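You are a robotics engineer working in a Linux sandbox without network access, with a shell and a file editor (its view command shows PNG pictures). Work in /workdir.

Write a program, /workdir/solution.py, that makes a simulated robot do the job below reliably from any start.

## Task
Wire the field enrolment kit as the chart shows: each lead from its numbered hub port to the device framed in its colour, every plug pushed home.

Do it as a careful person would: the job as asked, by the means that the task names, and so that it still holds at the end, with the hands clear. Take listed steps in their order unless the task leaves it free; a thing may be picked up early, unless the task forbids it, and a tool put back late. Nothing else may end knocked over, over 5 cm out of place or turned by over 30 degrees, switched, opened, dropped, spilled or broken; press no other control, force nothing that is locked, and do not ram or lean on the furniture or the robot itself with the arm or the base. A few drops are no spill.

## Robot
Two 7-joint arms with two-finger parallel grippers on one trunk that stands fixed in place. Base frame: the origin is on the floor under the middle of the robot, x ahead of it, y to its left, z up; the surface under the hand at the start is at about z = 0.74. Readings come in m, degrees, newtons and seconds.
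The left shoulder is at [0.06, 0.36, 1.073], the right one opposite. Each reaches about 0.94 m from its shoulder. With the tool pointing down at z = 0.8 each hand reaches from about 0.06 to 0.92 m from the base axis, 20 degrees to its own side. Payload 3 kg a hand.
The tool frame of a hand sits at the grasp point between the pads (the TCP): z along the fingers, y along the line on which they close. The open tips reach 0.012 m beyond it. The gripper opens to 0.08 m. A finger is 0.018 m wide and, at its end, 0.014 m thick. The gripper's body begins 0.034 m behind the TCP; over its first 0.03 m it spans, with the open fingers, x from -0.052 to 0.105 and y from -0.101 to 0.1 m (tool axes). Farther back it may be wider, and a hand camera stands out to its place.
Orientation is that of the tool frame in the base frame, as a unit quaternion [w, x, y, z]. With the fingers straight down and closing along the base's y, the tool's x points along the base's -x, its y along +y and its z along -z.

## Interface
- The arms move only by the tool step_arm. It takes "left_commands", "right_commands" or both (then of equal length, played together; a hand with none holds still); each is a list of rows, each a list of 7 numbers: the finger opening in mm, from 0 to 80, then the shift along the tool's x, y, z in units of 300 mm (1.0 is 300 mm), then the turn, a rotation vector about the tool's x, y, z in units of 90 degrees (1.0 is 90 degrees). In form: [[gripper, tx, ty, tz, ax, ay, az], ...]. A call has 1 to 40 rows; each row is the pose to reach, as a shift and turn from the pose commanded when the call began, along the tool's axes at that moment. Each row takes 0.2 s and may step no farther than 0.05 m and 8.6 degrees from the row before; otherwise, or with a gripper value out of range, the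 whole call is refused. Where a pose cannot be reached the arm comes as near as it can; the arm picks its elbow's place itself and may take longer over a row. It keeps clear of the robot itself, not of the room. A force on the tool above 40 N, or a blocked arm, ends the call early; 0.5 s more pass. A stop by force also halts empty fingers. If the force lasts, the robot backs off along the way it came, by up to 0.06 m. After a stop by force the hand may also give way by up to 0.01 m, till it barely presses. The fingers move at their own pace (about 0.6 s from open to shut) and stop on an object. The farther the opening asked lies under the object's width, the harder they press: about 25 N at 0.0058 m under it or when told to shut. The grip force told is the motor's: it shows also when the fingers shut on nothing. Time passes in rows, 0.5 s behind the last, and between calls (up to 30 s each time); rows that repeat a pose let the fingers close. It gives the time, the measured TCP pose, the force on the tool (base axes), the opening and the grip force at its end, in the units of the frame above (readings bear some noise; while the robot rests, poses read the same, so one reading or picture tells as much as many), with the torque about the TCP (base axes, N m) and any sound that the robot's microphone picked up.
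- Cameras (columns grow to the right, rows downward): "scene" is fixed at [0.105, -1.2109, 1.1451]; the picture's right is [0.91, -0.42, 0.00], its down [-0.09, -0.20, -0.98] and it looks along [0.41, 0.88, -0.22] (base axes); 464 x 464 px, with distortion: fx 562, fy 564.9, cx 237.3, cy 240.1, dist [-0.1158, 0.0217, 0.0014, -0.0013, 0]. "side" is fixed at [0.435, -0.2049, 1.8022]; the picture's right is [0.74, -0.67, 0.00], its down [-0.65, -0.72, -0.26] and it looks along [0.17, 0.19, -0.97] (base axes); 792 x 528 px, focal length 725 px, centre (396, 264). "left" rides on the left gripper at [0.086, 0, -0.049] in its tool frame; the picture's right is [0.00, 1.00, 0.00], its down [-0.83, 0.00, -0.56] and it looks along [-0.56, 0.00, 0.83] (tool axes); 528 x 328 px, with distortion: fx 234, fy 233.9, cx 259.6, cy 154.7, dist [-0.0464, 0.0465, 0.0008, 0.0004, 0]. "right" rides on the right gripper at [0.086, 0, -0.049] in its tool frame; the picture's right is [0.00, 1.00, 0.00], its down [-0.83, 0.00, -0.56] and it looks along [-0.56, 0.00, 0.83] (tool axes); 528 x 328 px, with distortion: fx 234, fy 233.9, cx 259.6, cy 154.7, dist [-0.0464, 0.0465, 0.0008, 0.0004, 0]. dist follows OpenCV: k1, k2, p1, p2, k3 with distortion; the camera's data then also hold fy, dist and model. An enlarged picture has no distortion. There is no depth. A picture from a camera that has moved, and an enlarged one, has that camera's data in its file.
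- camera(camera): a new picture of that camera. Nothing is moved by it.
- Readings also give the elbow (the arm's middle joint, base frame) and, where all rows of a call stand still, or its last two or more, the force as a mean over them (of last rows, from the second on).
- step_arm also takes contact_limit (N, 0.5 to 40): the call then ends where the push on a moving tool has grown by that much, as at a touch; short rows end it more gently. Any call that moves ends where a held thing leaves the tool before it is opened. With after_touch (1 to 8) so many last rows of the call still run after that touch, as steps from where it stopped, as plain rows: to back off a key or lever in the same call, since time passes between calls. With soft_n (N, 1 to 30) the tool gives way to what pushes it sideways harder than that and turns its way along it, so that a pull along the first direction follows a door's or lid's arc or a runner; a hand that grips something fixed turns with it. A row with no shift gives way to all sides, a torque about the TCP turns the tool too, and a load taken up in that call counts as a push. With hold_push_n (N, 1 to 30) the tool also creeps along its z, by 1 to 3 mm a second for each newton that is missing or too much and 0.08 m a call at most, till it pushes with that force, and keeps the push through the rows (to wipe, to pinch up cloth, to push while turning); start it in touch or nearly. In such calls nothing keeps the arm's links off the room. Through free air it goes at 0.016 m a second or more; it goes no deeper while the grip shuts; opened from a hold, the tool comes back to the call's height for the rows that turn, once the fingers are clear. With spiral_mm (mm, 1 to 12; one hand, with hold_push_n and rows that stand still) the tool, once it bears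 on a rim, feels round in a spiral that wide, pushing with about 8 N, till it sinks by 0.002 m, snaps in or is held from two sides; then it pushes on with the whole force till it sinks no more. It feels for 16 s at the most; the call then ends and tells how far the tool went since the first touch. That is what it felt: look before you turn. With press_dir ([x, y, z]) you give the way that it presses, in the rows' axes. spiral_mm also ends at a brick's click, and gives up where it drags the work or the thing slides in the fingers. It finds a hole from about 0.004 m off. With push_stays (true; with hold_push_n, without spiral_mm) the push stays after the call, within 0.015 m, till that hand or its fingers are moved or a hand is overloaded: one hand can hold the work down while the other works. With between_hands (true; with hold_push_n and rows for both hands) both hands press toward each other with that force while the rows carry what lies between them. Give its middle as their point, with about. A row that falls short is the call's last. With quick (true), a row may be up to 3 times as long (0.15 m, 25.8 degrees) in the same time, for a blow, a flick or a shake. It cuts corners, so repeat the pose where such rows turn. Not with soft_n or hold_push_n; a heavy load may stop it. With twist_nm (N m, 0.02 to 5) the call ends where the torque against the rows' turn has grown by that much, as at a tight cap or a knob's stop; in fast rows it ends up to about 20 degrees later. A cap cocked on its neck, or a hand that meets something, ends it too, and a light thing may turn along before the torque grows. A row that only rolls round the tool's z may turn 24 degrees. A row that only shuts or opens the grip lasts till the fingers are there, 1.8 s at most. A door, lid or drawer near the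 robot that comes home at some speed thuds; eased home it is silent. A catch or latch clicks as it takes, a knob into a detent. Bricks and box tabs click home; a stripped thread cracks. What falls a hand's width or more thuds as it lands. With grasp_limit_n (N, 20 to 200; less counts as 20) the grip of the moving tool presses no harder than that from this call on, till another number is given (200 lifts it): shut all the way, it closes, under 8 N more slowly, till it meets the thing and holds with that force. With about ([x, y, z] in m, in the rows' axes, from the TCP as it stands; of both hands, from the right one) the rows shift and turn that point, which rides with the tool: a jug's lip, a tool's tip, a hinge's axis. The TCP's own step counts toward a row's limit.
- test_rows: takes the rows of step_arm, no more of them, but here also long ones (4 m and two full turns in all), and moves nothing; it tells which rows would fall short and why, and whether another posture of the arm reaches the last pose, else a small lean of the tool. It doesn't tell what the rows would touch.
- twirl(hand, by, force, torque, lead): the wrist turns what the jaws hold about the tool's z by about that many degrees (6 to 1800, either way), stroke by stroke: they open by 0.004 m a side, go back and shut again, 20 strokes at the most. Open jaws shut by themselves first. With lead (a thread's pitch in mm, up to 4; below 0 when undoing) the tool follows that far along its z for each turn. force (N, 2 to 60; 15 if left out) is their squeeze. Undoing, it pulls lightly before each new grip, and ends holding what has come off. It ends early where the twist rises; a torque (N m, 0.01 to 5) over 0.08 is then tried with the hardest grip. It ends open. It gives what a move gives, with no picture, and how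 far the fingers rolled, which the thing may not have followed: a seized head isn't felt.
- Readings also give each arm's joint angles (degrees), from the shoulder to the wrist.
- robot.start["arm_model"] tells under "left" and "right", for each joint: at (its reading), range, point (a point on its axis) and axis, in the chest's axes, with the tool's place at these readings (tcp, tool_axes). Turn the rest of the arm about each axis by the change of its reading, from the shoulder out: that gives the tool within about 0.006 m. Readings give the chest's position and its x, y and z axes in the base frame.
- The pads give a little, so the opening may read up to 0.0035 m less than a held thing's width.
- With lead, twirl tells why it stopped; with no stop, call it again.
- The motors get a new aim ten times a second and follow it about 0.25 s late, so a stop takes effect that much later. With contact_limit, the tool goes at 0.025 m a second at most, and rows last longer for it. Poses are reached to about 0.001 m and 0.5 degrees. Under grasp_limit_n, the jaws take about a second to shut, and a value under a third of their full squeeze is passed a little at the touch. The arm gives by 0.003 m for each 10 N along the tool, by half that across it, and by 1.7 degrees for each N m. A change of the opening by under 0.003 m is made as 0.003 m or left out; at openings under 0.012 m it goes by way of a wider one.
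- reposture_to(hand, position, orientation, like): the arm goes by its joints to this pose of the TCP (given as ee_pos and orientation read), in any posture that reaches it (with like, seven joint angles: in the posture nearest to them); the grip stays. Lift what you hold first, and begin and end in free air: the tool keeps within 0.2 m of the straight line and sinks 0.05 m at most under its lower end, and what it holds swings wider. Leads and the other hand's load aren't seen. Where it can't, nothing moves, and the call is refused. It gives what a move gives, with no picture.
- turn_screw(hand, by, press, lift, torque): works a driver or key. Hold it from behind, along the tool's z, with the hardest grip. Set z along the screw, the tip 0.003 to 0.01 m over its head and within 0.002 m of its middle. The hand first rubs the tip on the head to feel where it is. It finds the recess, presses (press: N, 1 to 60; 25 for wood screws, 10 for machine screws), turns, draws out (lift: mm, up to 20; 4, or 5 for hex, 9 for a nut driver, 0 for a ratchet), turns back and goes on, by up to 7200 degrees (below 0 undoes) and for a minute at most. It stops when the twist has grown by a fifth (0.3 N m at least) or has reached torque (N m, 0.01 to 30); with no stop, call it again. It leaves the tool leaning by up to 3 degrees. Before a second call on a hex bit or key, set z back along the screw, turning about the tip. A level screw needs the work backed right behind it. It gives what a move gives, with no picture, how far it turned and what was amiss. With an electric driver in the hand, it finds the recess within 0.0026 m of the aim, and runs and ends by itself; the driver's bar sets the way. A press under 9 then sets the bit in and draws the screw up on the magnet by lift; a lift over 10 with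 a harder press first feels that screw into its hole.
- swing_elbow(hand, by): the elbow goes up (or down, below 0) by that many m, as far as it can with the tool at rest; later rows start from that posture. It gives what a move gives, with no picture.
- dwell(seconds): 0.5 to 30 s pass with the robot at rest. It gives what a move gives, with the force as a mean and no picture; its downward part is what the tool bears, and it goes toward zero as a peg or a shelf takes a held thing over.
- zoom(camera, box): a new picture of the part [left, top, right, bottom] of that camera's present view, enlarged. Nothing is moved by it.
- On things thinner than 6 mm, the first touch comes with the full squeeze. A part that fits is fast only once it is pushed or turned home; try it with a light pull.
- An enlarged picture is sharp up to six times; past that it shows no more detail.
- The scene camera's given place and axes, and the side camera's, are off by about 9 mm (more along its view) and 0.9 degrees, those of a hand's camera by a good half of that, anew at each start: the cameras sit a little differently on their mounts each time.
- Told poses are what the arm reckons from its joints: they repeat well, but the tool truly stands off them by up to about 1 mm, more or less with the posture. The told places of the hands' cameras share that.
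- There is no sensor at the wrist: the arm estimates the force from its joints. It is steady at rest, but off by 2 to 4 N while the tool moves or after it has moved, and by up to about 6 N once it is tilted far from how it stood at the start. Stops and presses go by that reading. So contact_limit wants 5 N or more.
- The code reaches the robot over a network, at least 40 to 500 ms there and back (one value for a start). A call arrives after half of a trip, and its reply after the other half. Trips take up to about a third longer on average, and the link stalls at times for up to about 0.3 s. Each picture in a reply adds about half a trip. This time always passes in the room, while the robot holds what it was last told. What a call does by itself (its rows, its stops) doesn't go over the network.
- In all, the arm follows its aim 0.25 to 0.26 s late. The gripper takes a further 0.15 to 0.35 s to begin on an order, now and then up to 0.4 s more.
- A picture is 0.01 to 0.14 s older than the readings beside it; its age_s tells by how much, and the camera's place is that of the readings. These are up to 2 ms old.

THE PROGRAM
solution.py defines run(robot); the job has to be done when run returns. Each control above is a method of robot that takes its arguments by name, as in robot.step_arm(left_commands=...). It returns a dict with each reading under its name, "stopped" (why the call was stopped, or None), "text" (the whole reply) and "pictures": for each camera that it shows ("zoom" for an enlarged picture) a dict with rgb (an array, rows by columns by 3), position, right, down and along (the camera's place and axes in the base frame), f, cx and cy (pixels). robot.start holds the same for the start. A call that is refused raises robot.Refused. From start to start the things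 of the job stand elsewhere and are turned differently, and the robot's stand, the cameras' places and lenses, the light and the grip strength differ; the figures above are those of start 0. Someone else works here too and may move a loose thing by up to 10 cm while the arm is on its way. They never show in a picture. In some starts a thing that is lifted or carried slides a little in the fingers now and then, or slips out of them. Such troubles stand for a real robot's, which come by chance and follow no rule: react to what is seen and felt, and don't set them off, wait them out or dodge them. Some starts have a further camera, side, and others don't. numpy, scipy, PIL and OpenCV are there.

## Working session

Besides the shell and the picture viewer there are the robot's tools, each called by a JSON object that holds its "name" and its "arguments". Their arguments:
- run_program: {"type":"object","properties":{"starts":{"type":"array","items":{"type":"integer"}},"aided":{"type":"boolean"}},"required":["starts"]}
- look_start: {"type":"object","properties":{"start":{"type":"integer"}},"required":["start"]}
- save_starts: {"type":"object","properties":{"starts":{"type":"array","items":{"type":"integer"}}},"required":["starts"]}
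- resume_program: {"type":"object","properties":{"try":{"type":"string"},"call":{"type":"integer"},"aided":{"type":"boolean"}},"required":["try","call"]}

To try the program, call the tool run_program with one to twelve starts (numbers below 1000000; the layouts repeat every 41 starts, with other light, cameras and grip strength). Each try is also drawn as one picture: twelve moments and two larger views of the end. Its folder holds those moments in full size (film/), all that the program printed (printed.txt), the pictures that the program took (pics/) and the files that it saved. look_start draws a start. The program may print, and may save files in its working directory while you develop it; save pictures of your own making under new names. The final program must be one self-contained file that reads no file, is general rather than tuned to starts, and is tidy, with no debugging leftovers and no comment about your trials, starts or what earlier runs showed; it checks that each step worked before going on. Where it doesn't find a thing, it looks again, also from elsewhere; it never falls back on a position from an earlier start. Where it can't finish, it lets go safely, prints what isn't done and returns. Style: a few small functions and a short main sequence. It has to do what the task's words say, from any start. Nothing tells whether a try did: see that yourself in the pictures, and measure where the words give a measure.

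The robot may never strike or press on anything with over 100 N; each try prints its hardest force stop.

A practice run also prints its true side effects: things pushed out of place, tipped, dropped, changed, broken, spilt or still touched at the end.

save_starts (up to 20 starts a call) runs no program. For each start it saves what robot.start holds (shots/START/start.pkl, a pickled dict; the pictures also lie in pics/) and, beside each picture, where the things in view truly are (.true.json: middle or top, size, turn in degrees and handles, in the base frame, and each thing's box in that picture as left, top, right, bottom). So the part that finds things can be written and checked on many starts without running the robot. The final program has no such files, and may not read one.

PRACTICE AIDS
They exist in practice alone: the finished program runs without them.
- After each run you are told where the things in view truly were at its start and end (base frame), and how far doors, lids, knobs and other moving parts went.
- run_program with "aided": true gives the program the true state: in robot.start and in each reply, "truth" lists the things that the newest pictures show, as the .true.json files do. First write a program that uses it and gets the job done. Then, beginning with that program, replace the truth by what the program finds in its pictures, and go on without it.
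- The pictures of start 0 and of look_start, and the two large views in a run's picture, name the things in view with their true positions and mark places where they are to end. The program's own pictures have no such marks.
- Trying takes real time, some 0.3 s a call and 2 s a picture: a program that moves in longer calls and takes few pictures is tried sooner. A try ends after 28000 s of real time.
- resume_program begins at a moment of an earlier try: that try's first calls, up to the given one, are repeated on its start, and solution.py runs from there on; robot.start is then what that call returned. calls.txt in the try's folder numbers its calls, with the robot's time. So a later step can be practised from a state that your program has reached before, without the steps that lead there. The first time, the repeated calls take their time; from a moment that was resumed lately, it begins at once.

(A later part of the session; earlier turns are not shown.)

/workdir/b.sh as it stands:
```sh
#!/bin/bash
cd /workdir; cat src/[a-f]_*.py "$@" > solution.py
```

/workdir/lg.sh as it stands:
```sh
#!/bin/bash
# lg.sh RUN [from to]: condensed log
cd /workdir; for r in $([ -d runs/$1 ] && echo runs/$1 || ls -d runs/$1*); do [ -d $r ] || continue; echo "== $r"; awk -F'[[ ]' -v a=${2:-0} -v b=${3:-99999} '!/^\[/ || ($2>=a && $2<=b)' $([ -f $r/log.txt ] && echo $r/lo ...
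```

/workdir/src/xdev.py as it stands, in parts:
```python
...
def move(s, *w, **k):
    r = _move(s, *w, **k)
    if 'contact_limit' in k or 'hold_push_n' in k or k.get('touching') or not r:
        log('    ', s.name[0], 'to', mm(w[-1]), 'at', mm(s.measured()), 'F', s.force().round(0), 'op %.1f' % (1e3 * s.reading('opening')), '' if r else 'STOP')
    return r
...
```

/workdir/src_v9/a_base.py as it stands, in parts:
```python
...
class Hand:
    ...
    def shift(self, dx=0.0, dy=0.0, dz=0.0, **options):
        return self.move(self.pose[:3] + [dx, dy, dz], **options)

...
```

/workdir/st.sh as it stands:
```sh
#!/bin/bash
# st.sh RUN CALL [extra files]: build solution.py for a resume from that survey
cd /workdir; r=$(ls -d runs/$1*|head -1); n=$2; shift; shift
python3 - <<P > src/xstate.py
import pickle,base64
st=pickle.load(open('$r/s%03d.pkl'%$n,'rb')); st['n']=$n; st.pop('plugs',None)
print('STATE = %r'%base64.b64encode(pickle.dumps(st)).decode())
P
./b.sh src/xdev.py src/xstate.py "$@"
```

View /workdir/v/m.png

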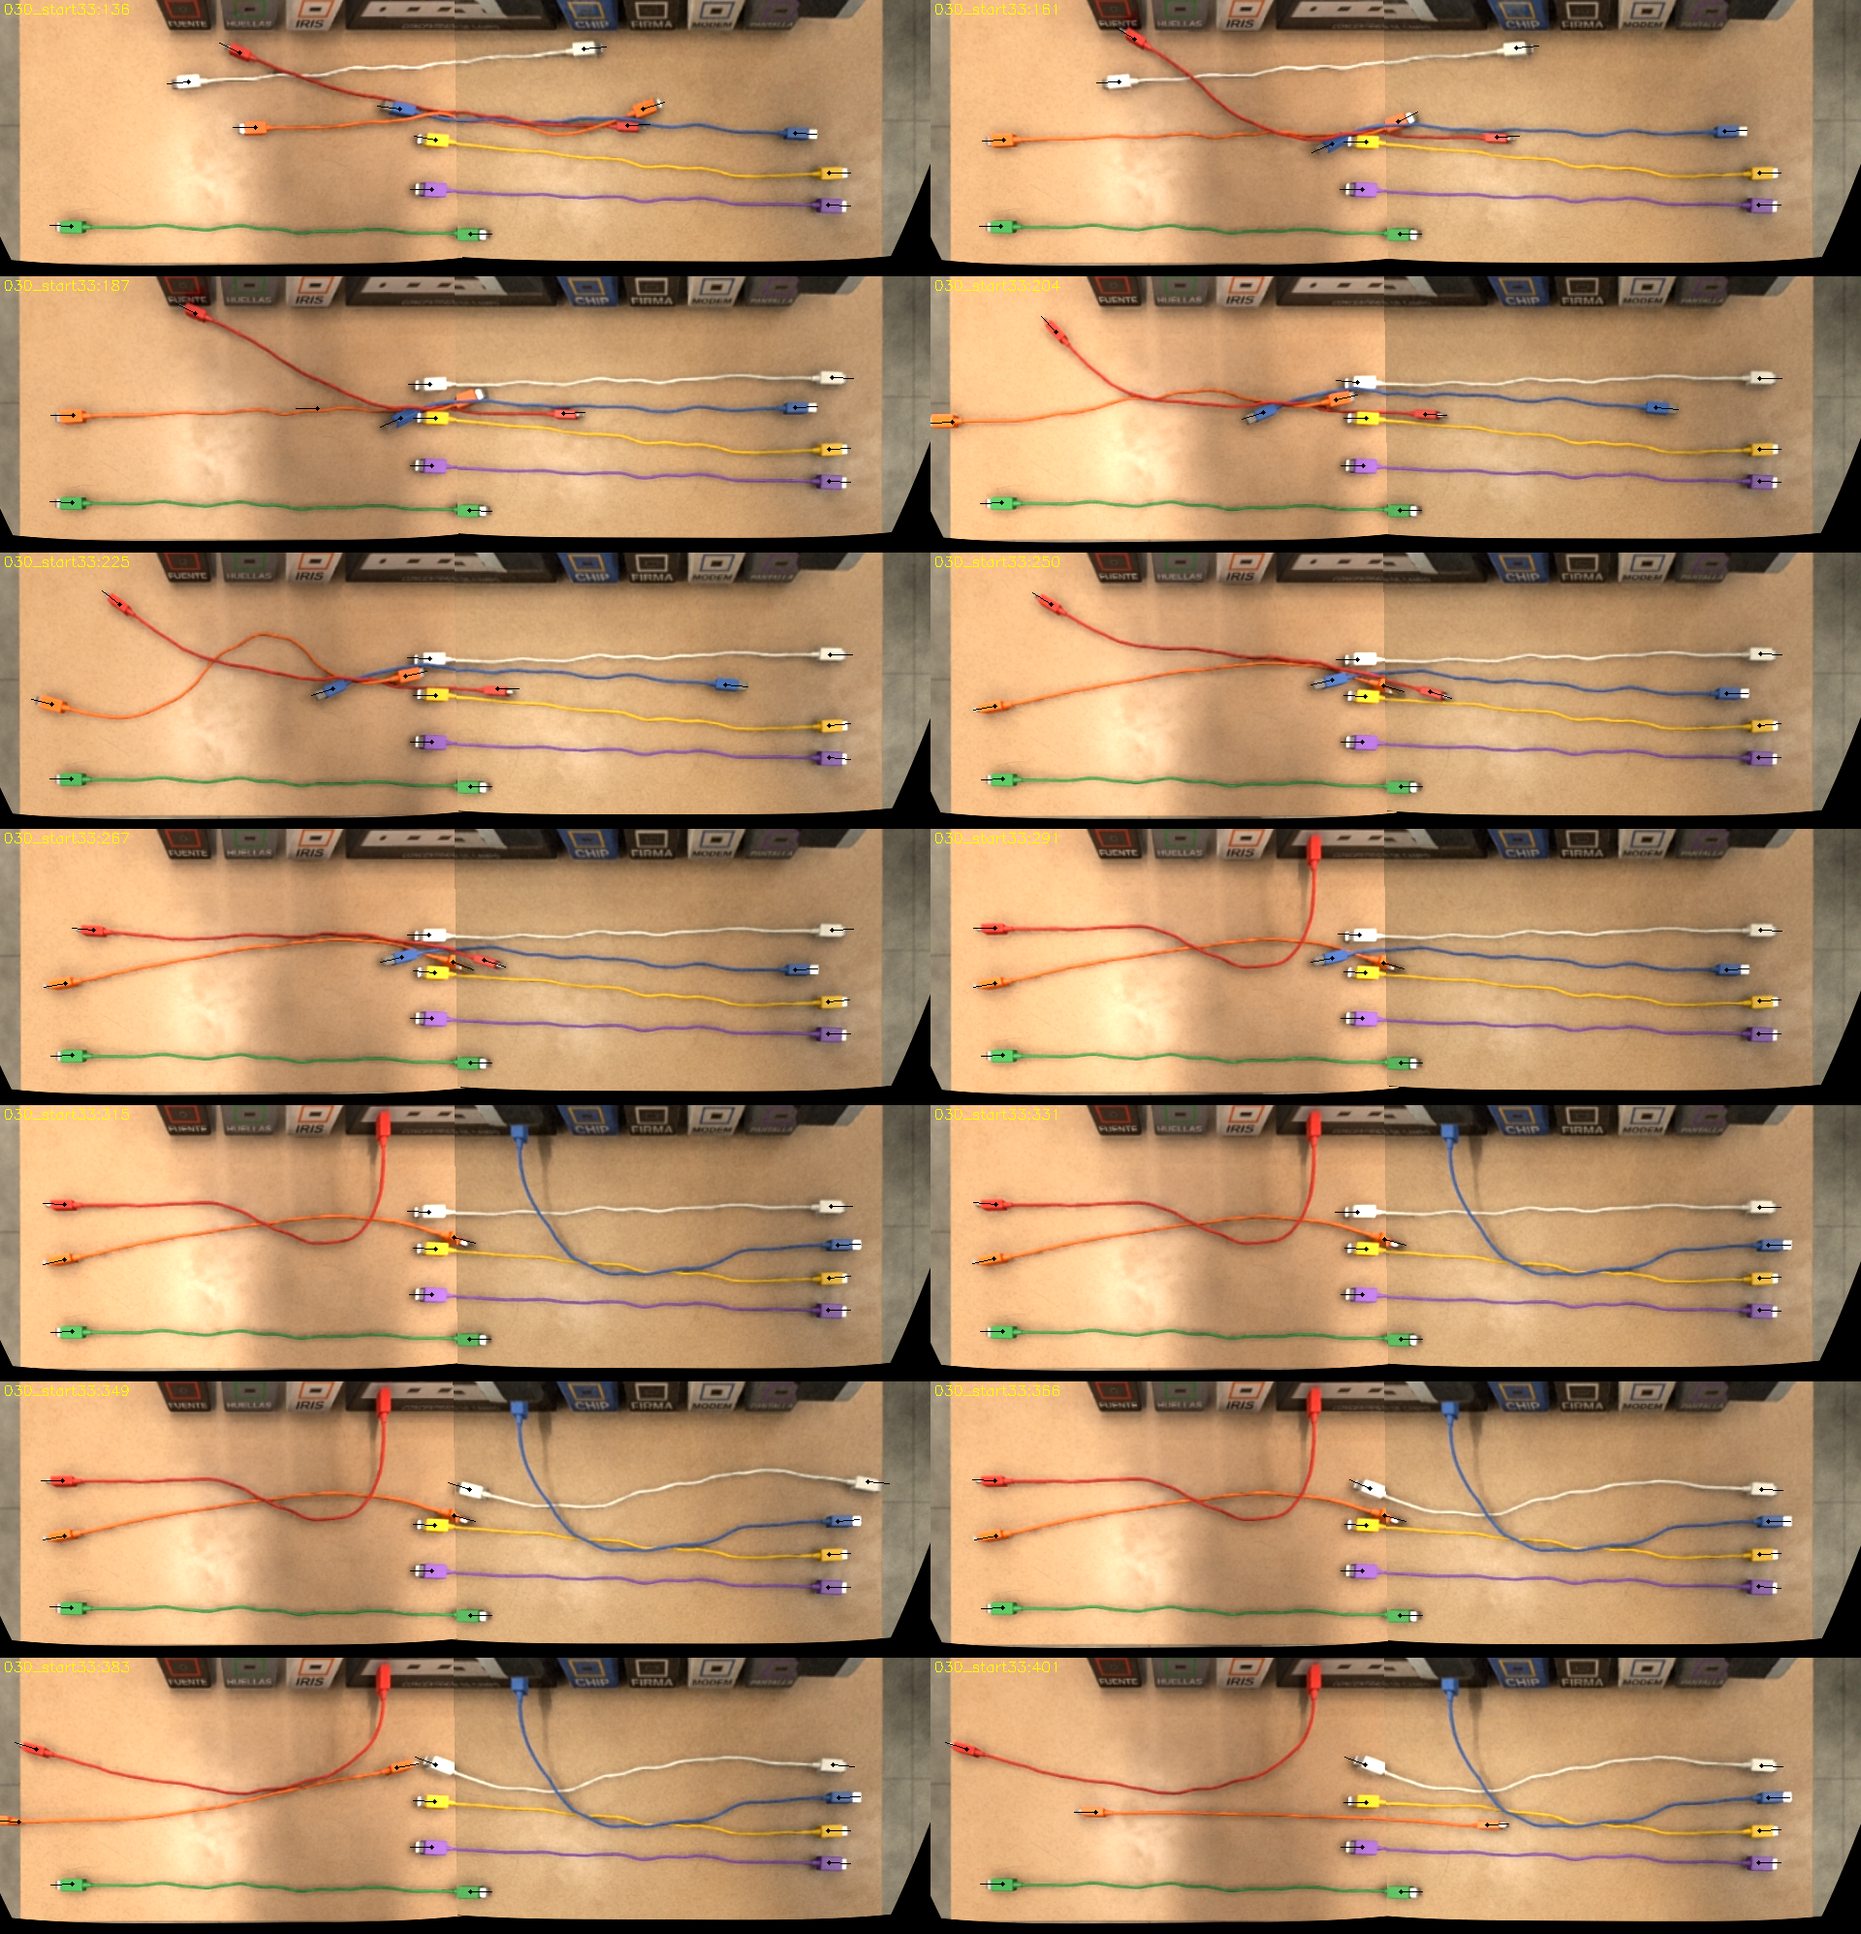

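```bash
cd /workdir && cat > src/xexp.py <<'E'
DZ, OPT, REP = 0.0, {}, 24
def experiment(job):
    h = job.hands[0]; h.grip = 22; rng = np.random.default_rng(1)
    base = np.array([-0.2128, -0.2335, 0.0178 + DZ, -105, 14, 0])
    for k in range(REP):
        pose = base + (k > 0) * np.array([rng.uniform(-.0012, .0012), 0, rng.uniform(-.0007, .0007), 0, 0, 0])
        if k: h.move(pose + [0, 0, .008, 0, 0, 0], grip=22, hold=1)
        h.move(pose, step=0.004, contact_limit=7)
        h.shift(grip=0, hold=1, touching=True, **OPT)
        h.shift(grip=22, hold=2)
E
./st.sh 029_start46 491 src/xexp.py; python3 -c "import solution"
```

```text
(no output)
```

{"name": "resume_program", "arguments": {"try": "029_start46", "call": 495, "aided": true}}

```text
start 46: the program ran to its end; ended at 1368 s after 95 calls; force stops 1, the hardest at 60 N; side effects: ek green lead b is still touched; ek purple lead is still touched; picture: runs/031_start46/film.png
truly, at the start (base frame, m): red lead middle [0.577, 0.173, 0.743]; red plug middle [0.556, 0.445, 0.746], turned 5.0 degrees; red plug middle [0.598, -0.099, 0.746], turned -176.0 degrees; green lead middle [0.55, 0.018, 0.743]; green plug middle [0.538, 0.287, 0.745], turned -7.0 degrees; green plug middle [0.547, -0.252, 0.745], turned 179.0 degrees; orange lead middle [0.726, 0.023, 0.743]; orange plug middle [0.774, 0.29, 0.746], turned -4.0 degrees; orange plug middle [0.687, -0.244, 0.745], turned -175.0 degrees; yellow lead middle [0.639, 0.115, 0.743]; yellow plug middle [0.636, 0.388, 0.745], turned 0.0 degrees; yellow plug middle [0.641, -0.157, 0.745], turned -180.0 degrees; white lead middle [0.688, 0.102, 0.743]; white plug middle [0.679, 0.37, 0.745], turned 2.0 degrees; white plug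 middle [0.73, -0.162, 0.745], turned 180.0 degrees; blue lead middle [0.755, 0.173, 0.743]
truly, at the end (base frame, m): red lead middle [0.595, 0.361, 0.75]; red plug middle [0.56, 0.612, 0.746], turned -3.0 degrees; red plug middle [0.77, 0.214, 0.78], turned -90.0 degrees; green lead middle [0.622, 0.101, 0.745]; green plug middle [0.537, 0.337, 0.745], turned 37.0 degrees; green plug middle [0.559, -0.142, 0.745], turned 162.0 degrees; orange lead middle [0.66, 0.36, 0.75]; orange plug middle [0.685, 0.62, 0.745], turned -4.0 degrees; orange plug middle [0.769, 0.176, 0.78], turned -90.0 degrees; yellow lead middle [0.614, -0.118, 0.749]; yellow plug middle [0.769, 0.062, 0.78], turned -89.0 degrees; yellow plug middle [0.57, -0.378, 0.745], turned -180.0 degrees; white lead middle [0.655, -0.068, 0.749]; white plug middle [0.769, 0.138, 0.78], turned -89.0 degrees; white plug middle [0.638, -0.336, 0.745], turned -179.0 degrees; blue lead middle [0.632, -0.163, 0.751]
```

```bash
cd /workdir; W=170 ./lg.sh 031_start46 | head -40
```

```text
== runs/031_start46
[492 1930] l to (-212.8 -233.5 17.8 -105 14 0) at (-212 -233.4 18.4 -104.7 14.1 -0.1) F [ 0. -3. 2.] op 22 
[493 1952] l to (-212.5 -233.4 18) at (-212.4 -234.4 19.5 -104.9 14 -0.1) F [ 1. -3. 4.] op 17.3 
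[496 1976] l to (-213.7 -233.5 18.4 -105 14 0) at (-213.1 -233.7 18.9 -104.9 14 -0.1) F [-1. -1. 2.] op 21.8 
[497 1986] > stopped in row 1 (left hand): the force on the tool passed its limit at 60 N (the readings are from after the stop); the commanded pose is now the mea
[497 1986] l to (-213.4 -233.6 18.6) at (-211.4 -233.7 23.9 -105.1 14.1 0.1) F [1. 0. 5.] op 17.8 STOP
[500 2000] l to (-213.3 -233.5 17.7 -105 14 0) at (-213.6 -233.4 24.1 -105 14.1 -0.1) F [-0. 0. 2.] op 22 STOP
[501 2004] l to (-213.6 -233.4 24.1) at (-213.6 -233.4 24.1 -105.2 14.1 -0.1) F [-0. -0. 2.] op 0 
[504 2017] l to (-212 -233.5 17.7 -105 14 0) at (-211.4 -233 24 -104.7 13.9 -0.1) F [-0. 0. -0.] op 22 STOP
[505 2022] l to (-211.4 -233 24) at (-212.1 -233.2 23.9 -104.7 13.8 0.1) F [-0. -1. -1.] op 0 
[508 2034] l to (-212.7 -233.5 17.1 -105 14 0) at (-213 -233.7 24.3 -105.2 13.8 -0.1) F [ 1. -2. 0.] op 22 STOP
[509 2040] l to (-213 -233.7 24.3) at (-212.9 -233.7 24.2 -105.3 13.9 -0) F [ 1. -2. -0.] op 0 
[512 2052] l to (-212.2 -233.5 17.9 -105 14 0) at (-211.3 -233.7 24 -105 14.2 0.2) F [ 1. -1. 1.] op 22 STOP
[513 2056] l to (-211.3 -233.7 24) at (-212.3 -233.3 24 -104.9 14.1 0.3) F [ 0. -1. 0.] op 0 
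[516 2069] l to (-213.2 -233.5 18.2 -105 14 0) at (-212.9 -233.8 24.2 -104.9 14.1 -0.3) F [ 0. -1. 3.] op 22 STOP
[517 2073] l to (-212.9 -233.8 24.2) at (-213.6 -233.7 24.2 -104.9 14.1 -0.3) F [ 0. -0. 1.] op 0 
[520 2086] l to (-213.3 -233.5 17.7 -105 14 0) at (-213.5 -233.7 24.4 -104.9 13.7 0.3) F [-0. -1. 1.] op 22 STOP
[521 2092] l to (-213.5 -233.7 24.4) at (-213.5 -233.8 24.5 -104.9 13.7 0.3) F [-0. -2. 1.] op 0 
[524 2107] l to (-213.7 -233.5 17.7 -105 14 0) at (-213.7 -233.4 24.1 -104.9 14.1 -0.3) F [ 0. -2. 1.] op 22 STOP
[525 2111] l to (-213.7 -233.4 24.1) at (-213.6 -233.3 24.1 -104.9 14.1 -0.3) F [-0. -3. 1.] op 0 
[528 2125] l to (-213.5 -233.5 17.5 -105 14 0) at (-212.9 -233.5 24.5 -105 14.2 0.1) F [ 0. -2. 0.] op 22 STOP
[529 2131] l to (-212.9 -233.5 24.5) at (-213 -233.5 24.5 -105 14.2 0.2) F [ 0. -2. -0.] op 0 
[532 2144] l to (-212.2 -233.5 17.5 -105 14 0) at (-212.4 -233.9 24.1 -105 13.5 -0.3) F [-1. -1. 0.] op 22 STOP
[533 2149] l to (-212.4 -233.9 24.1) at (-212.4 -233.9 24.1 -105 13.5 -0.3) F [-1. -1. 0.] op 0 
[536 2165] l to (-212.8 -233.5 18.5 -105 14 0) at (-212.7 -233.5 24.6 -105 14.1 0.1) F [-1. 0. 2.] op 22 STOP
[537 2172] l to (-212.7 -233.5 24.6) at (-212.8 -233.5 24.6 -105 14.1 0.1) F [-1. -0. 1.] op 0 
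[540 2185] l to (-211.7 -233.5 18.1 -105 14 0) at (-211.5 -233.9 24.5 -105 14.1 0.1) F [-1. -1. 0.] op 22 STOP
[541 2190] l to (-211.5 -233.9 24.5) at (-212.4 -233.3 24.2 -105 14.1 0.1) F [-1. -1. -0.] op 0 
[544 2205] l to (-212.7 -233.5 17.5 -105 14 0) at (-212.6 -233.3 24.4 -105 14.1 0.1) F [-2. -1. 0.] op 22 STOP
[545 2209] l to (-212.6 -233.3 24.4) at (-212.6 -233.3 24.4 -105 14.1 0.1) F [-2. -1. -0.] op 0 
[548 2222] l to (-213.6 -233.5 18.5 -105 14 0) at (-213.5 -233.8 24.6 -105 14.1 0.1) F [-2. -2. -1.] op 22 STOP
[549 2228] l to (-213.5 -233.8 24.6) at (-213.6 -233.8 24.6 -105 14.1 0.1) F [-2. -2. -1.] op 0 
[552 2245] l to (-212.8 -233.5 17.3 -105 14 0) at (-212.6 -232.8 24.2 -105 14.1 0.1) F [-2. -1. -1.] op 22 STOP
[553 2250] l to (-212.6 -232.8 24.2) at (-212.6 -232.8 24.2 -105 14.1 0.1) F [-3. -1. -2.] op 0 
[556 2261] l to (-212.5 -233.5 18.2 -105 14 0) at (-212.6 -233.8 24.4 -105 14.1 0.1) F [-2. -1. -0.] op 22 STOP
[557 2266] l to (-212.6 -233.8 24.4) at (-212.6 -233.9 24.4 -105 14.1 0.1) F [-2. -1. -0.] op 0 
[560 2277] l to (-212.5 -233.5 18.4 -105 14 0) at (-212.2 -233.8 24.6 -105 14.1 0.1) F [-1. -2. 1.] op 22 STOP
[561 2281] l to (-212.2 -233.8 24.6) at (-212.2 -233.7 24.6 -105 14.1 0.1) F [-1. -2. 0.] op 0 
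[564 2293] l to (-213.9 -233.5 17.8 -105 14 0) at (-213.6 -233.2 24.5 -105.1 13.9 -0.4) F [-0. -2. 1.] op 22 STOP
[565 2296] l to (-213.6 -233.2 24.5) at (-213.6 -233.5 24.5 -105.1 13.9 -0.2) F [-0. -1. 1.] op 0 
```

```bash
cd /workdir && ls && wc -l src/*.py && cat b.sh st.sh && cat src/xexp.py
```

```text
b.sh
base0.py
base1.py
cal0.pkl
cal0.py
col0.py
cols.pkl
dv.py
e1.py
e9.py
ed.py
ends.py
held.pkl
held0.pkl
kit0.pkl
kit0.py
lg.sh
lib0.py
log.txt
miss.pkl
mont.py
pairs.py
pics
pk.py
runs
shots
sm.py
solution.py
src
src_v1
src_v2
src_v3
src_v4
src_v5
src_v6
src_v7
src_v8
src_v9
st.sh
start0
sv.py
t_aside.py
t_cl.py
t_cmp.py
t_col.py
t_col2.py
t_cov2.py
t_cover.py
t_cpl.py
t_det.py
t_dev.py
t_drag.py
t_first.py
t_flip.py
t_gl.py
t_held.py
t_held2.py
t_held3.py
t_held4.py
t_held5.py
t_held6.py
t_held7.py
t_home.py
t_home2.py
t_home3.py
t_hub.py
t_in.py
t_ins.py
t_lies.py
t_look.py
t_map.py
t_mask.py
t_miss.py
t_one.py
t_op.py
t_pk.py
t_plan.py
t_reach.py
t_slide.py
t_smoke.py
t_spread.py
t_why.py
tab.py
v
  214 src/a_base.py
  188 src/b_kit.py
  206 src/c_scene.py
  481 src/d_act.py
  170 src/e_plan.py
   25 src/exp1.py
   35 src/exp2.py
   30 src/exp3.py
    7 src/exp4.py
   18 src/exp5.py
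   36 src/exp6.py
    1 src/m_rake.py
  105 src/xdev.py
   10 src/xexp.py
    1 src/xstate.py
 1527 total
#!/bin/bash
cd /workdir; cat src/[a-f]_*.py "$@" > solution.py
#!/bin/bash
# st.sh RUN CALL [extra files]: build solution.py for a resume from that survey
cd /workdir; r=$(ls -d runs/$1*|head -1); n=$2; shift; shift
python3 - <<P > src/xstate.py
import pickle,base64
st=pickle.load(open('$r/s%03d.pkl'%$n,'rb')); st['n']=$n; st.pop('plugs',None)
print('STATE = %r'%base64.b64encode(pickle.dumps(st)).decode())
P
./b.sh src/xdev.py src/xstate.py "$@"
DZ, OPT, REP = 0.0, {}, 24
def experiment(job):
    h = job.hands[0]; h.grip = 22; rng = np.random.default_rng(1)
    base = np.array([-0.2128, -0.2335, 0.0178 + DZ, -105, 14, 0])
    for k in range(REP):
        pose = base + (k > 0) * np.array([rng.uniform(-.0012, .0012), 0, rng.uniform(-.0007, .0007), 0, 0, 0])
        if k: h.move(pose + [0, 0, .008, 0, 0, 0], grip=22, hold=1)
        h.move(pose, step=0.004, contact_limit=7)
        h.shift(grip=0, hold=1, touching=True, **OPT)
        h.shift(grip=22, hold=2)
```

```bash
cd /workdir && cat src/a_base.py
```

```text
"""Wire the enrolment kit: each lead from its numbered hub port to the device framed in its colour.

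Places are given in the kit's frame (m): x = 0 on the kit's face and negative in front of it,
y = 0 at the hub's middle port, z = 0 on the table. A hand's pose is (x, y, z, yaw, pitch, roll):
yaw 0 looks at the kit, and a positive pitch leans the hand back over the cord of a held plug.
"""
import contextlib
import copy
import itertools
from collections import Counter, namedtuple

import cv2
import numpy as np
from scipy import ndimage, optimize
from scipy.spatial.transform import Rotation

TABLE_Z = 0.74
TABLE_FRONT = -0.323
TABLE_SIDE = 0.595
PORT_Z = 0.04
PORT_Y = 0.038 * np.arange(3, -4, -1)
CAMERA_AT = np.array([0.086, 0.0, -0.049])
CAMERA_ALONG = np.array([-0.56, 0.0, 0.83])
ELBOW_ON_TOP = [0, 10, 0, 120, 0, 60, 0]

# A lead's tint (see chroma), its plugs' size and the height of its device.
Kind = namedtuple("Kind", "tint width height tip device")
KINDS = {
    "red": Kind(0.57 - 0.39j, 0.012, 0.012, 0.010, 0.063),
    "orange": Kind(0.62 - 0.09j, 0.017, 0.011, 0.009, 0.101),
    "yellow": Kind(0.53 + 0.32j, 0.017, 0.011, 0.009, 0.068),
    "green": Kind(-0.30 + 0.44j, 0.017, 0.011, 0.009, 0.086),
    "white": Kind(-0.26 - 0.02j, 0.017, 0.011, 0.009, 0.066),
    "blue": Kind(-0.83 - 0.19j, 0.015, 0.013, 0.013, 0.071),
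    "purple": Kind(-0.53 - 0.39j, 0.020, 0.0125, 0.009, 0.111),
}
HUB_HEIGHT = 0.076
HALF_BODY = 0.015
CORD_SPAN = 0.5
CORD_WIDTH = 0.005
SPREAD_Y = 0.52
MOST_ATTEMPTS = 18
Plug = namedtuple("Plug", "colour x y heading score")
UNSEEN = -1


# ---------------------------------------------------------------- geometry

def turn(axis, degrees):
    cos, sin = direction(degrees)
    return np.roll([[1.0, 0.0, 0.0], [0.0, cos, -sin], [0.0, sin, cos]], "xyz".index(axis), (0, 1))


def tool_axes(yaw, pitch, roll=0.0):
    return turn("z", yaw) @ turn("x", roll) @ turn("y", -pitch) @ np.diag([-1.0, 1.0, -1.0])


def wrap(degrees):
    return (degrees + 180.0) % 360.0 - 180.0


def direction(degrees):
    return np.array([np.cos(np.radians(degrees)), np.sin(np.radians(degrees))])


def bearing(vector):
    return np.degrees(np.arctan2(vector[1], vector[0]))


def margin(x, y):
    """How far a place lies from the table's edges."""
    return np.minimum(x - TABLE_FRONT, TABLE_SIDE - np.abs(y))


def extent(change):
    """The size of a change of pose, with a degree counted as a millimetre."""
    return np.linalg.norm(change * [1, 1, 1, 0.001, 0.001, 0.001])


def aim(target, yaw, pitch, distance):
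    """The pose in which the hand's camera looks at a point from this distance."""
    return np.array([*(target - tool_axes(yaw, pitch) @ (CAMERA_AT + distance * CAMERA_ALONG)), yaw, pitch, 0.0])


def mesh(xs, ys, zs):
    """The points of a plane or box, as an array that is indexed by those axes that have a length."""
    return np.stack(np.meshgrid(xs, ys, zs, indexing="ij"), -1).squeeze()


class View:
    """A picture and its camera, in the kit's frame."""

    def __init__(self, picture, frame, mount):
        self.picture = picture
        self.rgb = np.asarray(picture["rgb"], np.float32)
        axes = np.stack([picture[key] for key in ("right", "down", "along")], 1)
        to_kit = turn("z", -frame[3])
        self.origin = to_kit @ (picture["position"] + axes @ mount[:3] - frame[:3])
        self.axes = to_kit @ axes @ Rotation.from_rotvec(mount[3:], degrees=True).as_matrix()

    def project(self, points):
        picture, local = self.picture, (np.asarray(points) - self.origin) @ self.axes
        depth = np.maximum(local[..., 2], 1e-3)
        x, y = np.clip(local[..., 0] / depth, -1.6, 1.6), np.clip(local[..., 1] / depth, -1.6, 1.6)
        if "dist" in picture:
            k1, k2, p1, p2, k3 = picture["dist"]
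            r2 = x * x + y * y
            gain = 1 + r2 * (k1 + r2 * (k2 + r2 * k3))
            x, y = (x * gain + 2 * p1 * x * y + p2 * (r2 + 2 * x * x),
                    y * gain + 2 * p2 * x * y + p1 * (r2 + 2 * y * y))
        return np.stack([picture["cx"] + picture["f"] * x,
                         picture["cy"] + picture.get("fy", picture["f"]) * y], -1)

    def sample(self, points):
        """The colours seen at a grid of points; black outside the picture."""
        pixels = self.project(points).astype(np.float32).reshape(len(points), -1, 2)
        return cv2.remap(self.rgb, pixels, None, cv2.INTER_LINEAR).reshape(np.shape(points))


# ---------------------------------------------------------------- the hands

class Hand:
    """One arm, with its own estimate of the kit's frame and of its camera's mounting error."""

    def __init__(self, robot, name):
        self.robot, self.name, self.reply = robot, name, robot.start
        self.side = 1 if name == "left" else -1
        self.shoulder = np.add(robot.start["chest position"], robot.start["arm_model"][name]["point"][0])
        self.frame = np.array([0.0, 0.0, TABLE_Z, 0.0])
        self.mount = np.zeros(6)
        self.grip = 80
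        self.pose = self.measured(0.0)
        self.snapped = False

    def reading(self, key):
        return np.array(self.reply[f"{self.name}_{key}"])

    def measured(self, near=None):
        """The pose as read, with its yaw within half a turn of the given or else the commanded one."""
        near, to_kit = self.pose[3] if near is None else near, turn("z", -self.frame[3])
        axes = to_kit @ Rotation.from_quat(np.roll(self.reading("orientation"), -1)).as_matrix()
        yaw, roll, pitch = Rotation.from_matrix(axes @ tool_axes(0, 0)).as_euler("ZXY", degrees=True)
        place = to_kit @ (self.reading("ee_pos") - self.frame[:3])
        return np.array([*place, near + wrap(yaw - near), -pitch, roll])

    def set_frame(self, frame):
        self.frame = np.array(frame)
        self.pose = self.measured()

    def spare_reach(self, pose):
        """How far (m) this pose lies within the arm's stretch and its wrist's range; negative if out of reach."""
        to_base = turn("z", self.frame[3])
        along = to_base @ tool_axes(*pose[3:])[:, 2]
        span = self.frame[:3] + to_base @ pose[:3] - 0.207 * along - self.shoulder
        rise = span @ along
        yaw = self.side * (pose[3] + self.frame[3] - bearing(span))
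        out = np.linalg.norm(span - rise * along) - 0.088
        stretch = np.hypot(rise, out)
        bend = np.degrees(np.arctan2(out, rise) - np.arccos(min((stretch + 0.0478 / stretch) / 0.786, 1)))
        return min(0.712 - stretch, stretch - 0.225, 0.002 * min(124 - yaw, 160 + yaw, 2 * (16 + bend)))

    def rows(self, path):
        axes = tool_axes(*self.pose[3:])
        return [[float(self.grip), *((pose[:3] - self.pose[:3]) @ axes / 0.3).tolist(),
                 *(Rotation.from_matrix(axes.T @ tool_axes(*pose[3:])).as_rotvec(degrees=True) / 90).tolist()]
                for pose in path]

    def move(self, *waypoints, grip=None, step=0.045, hold=0, touching=False, **options):
        """Go through the waypoints (poses, or their first numbers). Returns False if the arm was stopped."""
        self.grip = self.grip if grip is None else grip
        path = [self.pose]
        for waypoint in waypoints:
            change = np.concatenate([waypoint, path[-1][len(waypoint):]]) - path[-1]
            count = int(max(np.linalg.norm(change[:3]) / step, np.linalg.norm(change[3:]) / 8) + 1)
            path += [path[-1] + change * (k + 1) / count for k in range(count)]
        path = path[1:] + [path[-1]] * hold
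        for first in range(0, len(path), 40):
            part = path[first:first + 40]
            self.reply = self.robot.step_arm(**{f"{self.name}_commands": self.rows(part)}, **options)
            self.snapped |= "snap" in self.reply["text"].partition("heard")[2]
            error = self.measured((self.pose[3] + part[-1][3]) / 2) - part[-1]
            lost = self.reply["stopped"] or (not touching and extent(error) > 0.004)
            self.pose = part[-1] + error * (1.0 if lost else 0.0 if touching else 0.4)
            if lost:
                break
        return not self.reply["stopped"]

    def shift(self, dx=0.0, dy=0.0, dz=0.0, **options):
        return self.move(self.pose[:3] + [dx, dy, dz], **options)

    def look(self, box=None):
        """A picture from the hand's camera, enlarged if a box is given."""
        if box is None:
            picture = self.robot.camera(camera=self.name)["pictures"][self.name]
        else:
            picture = self.robot.zoom(camera=self.name, box=[int(edge) for edge in box])["pictures"]["zoom"]
        return View(picture, self.frame, self.mount)

    def off_by(self, pose):
        return extent(self.measured() - pose)

    def unwind(self):
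        """Rise into free air and bring the arm's elbow back on top."""
        self.move([*self.pose[:2], max(self.pose[2], 0.15)], [min(self.pose[0], -0.2), self.pose[1], 0.27, 0, 0, 0])
        with contextlib.suppress(self.robot.Refused):
            self.reply = self.robot.reposture_to(hand=self.name, position=(self.shoulder + [0.42, 0, 0]).tolist(),
                                                 orientation=[0, 0, 1, 0], like=ELBOW_ON_TOP)
            self.pose = self.measured(0.0)

    def park(self):
        place = turn("z", -self.frame[3]) @ (self.shoulder + [0.42, 0.34 * self.side, -0.1] - self.frame[:3])
        if np.linalg.norm(place - self.pose[:3]) > 0.02:
            self.move([*self.pose[:2], max(self.pose[2], 0.15)], [*place, 0, 0, 0])
```

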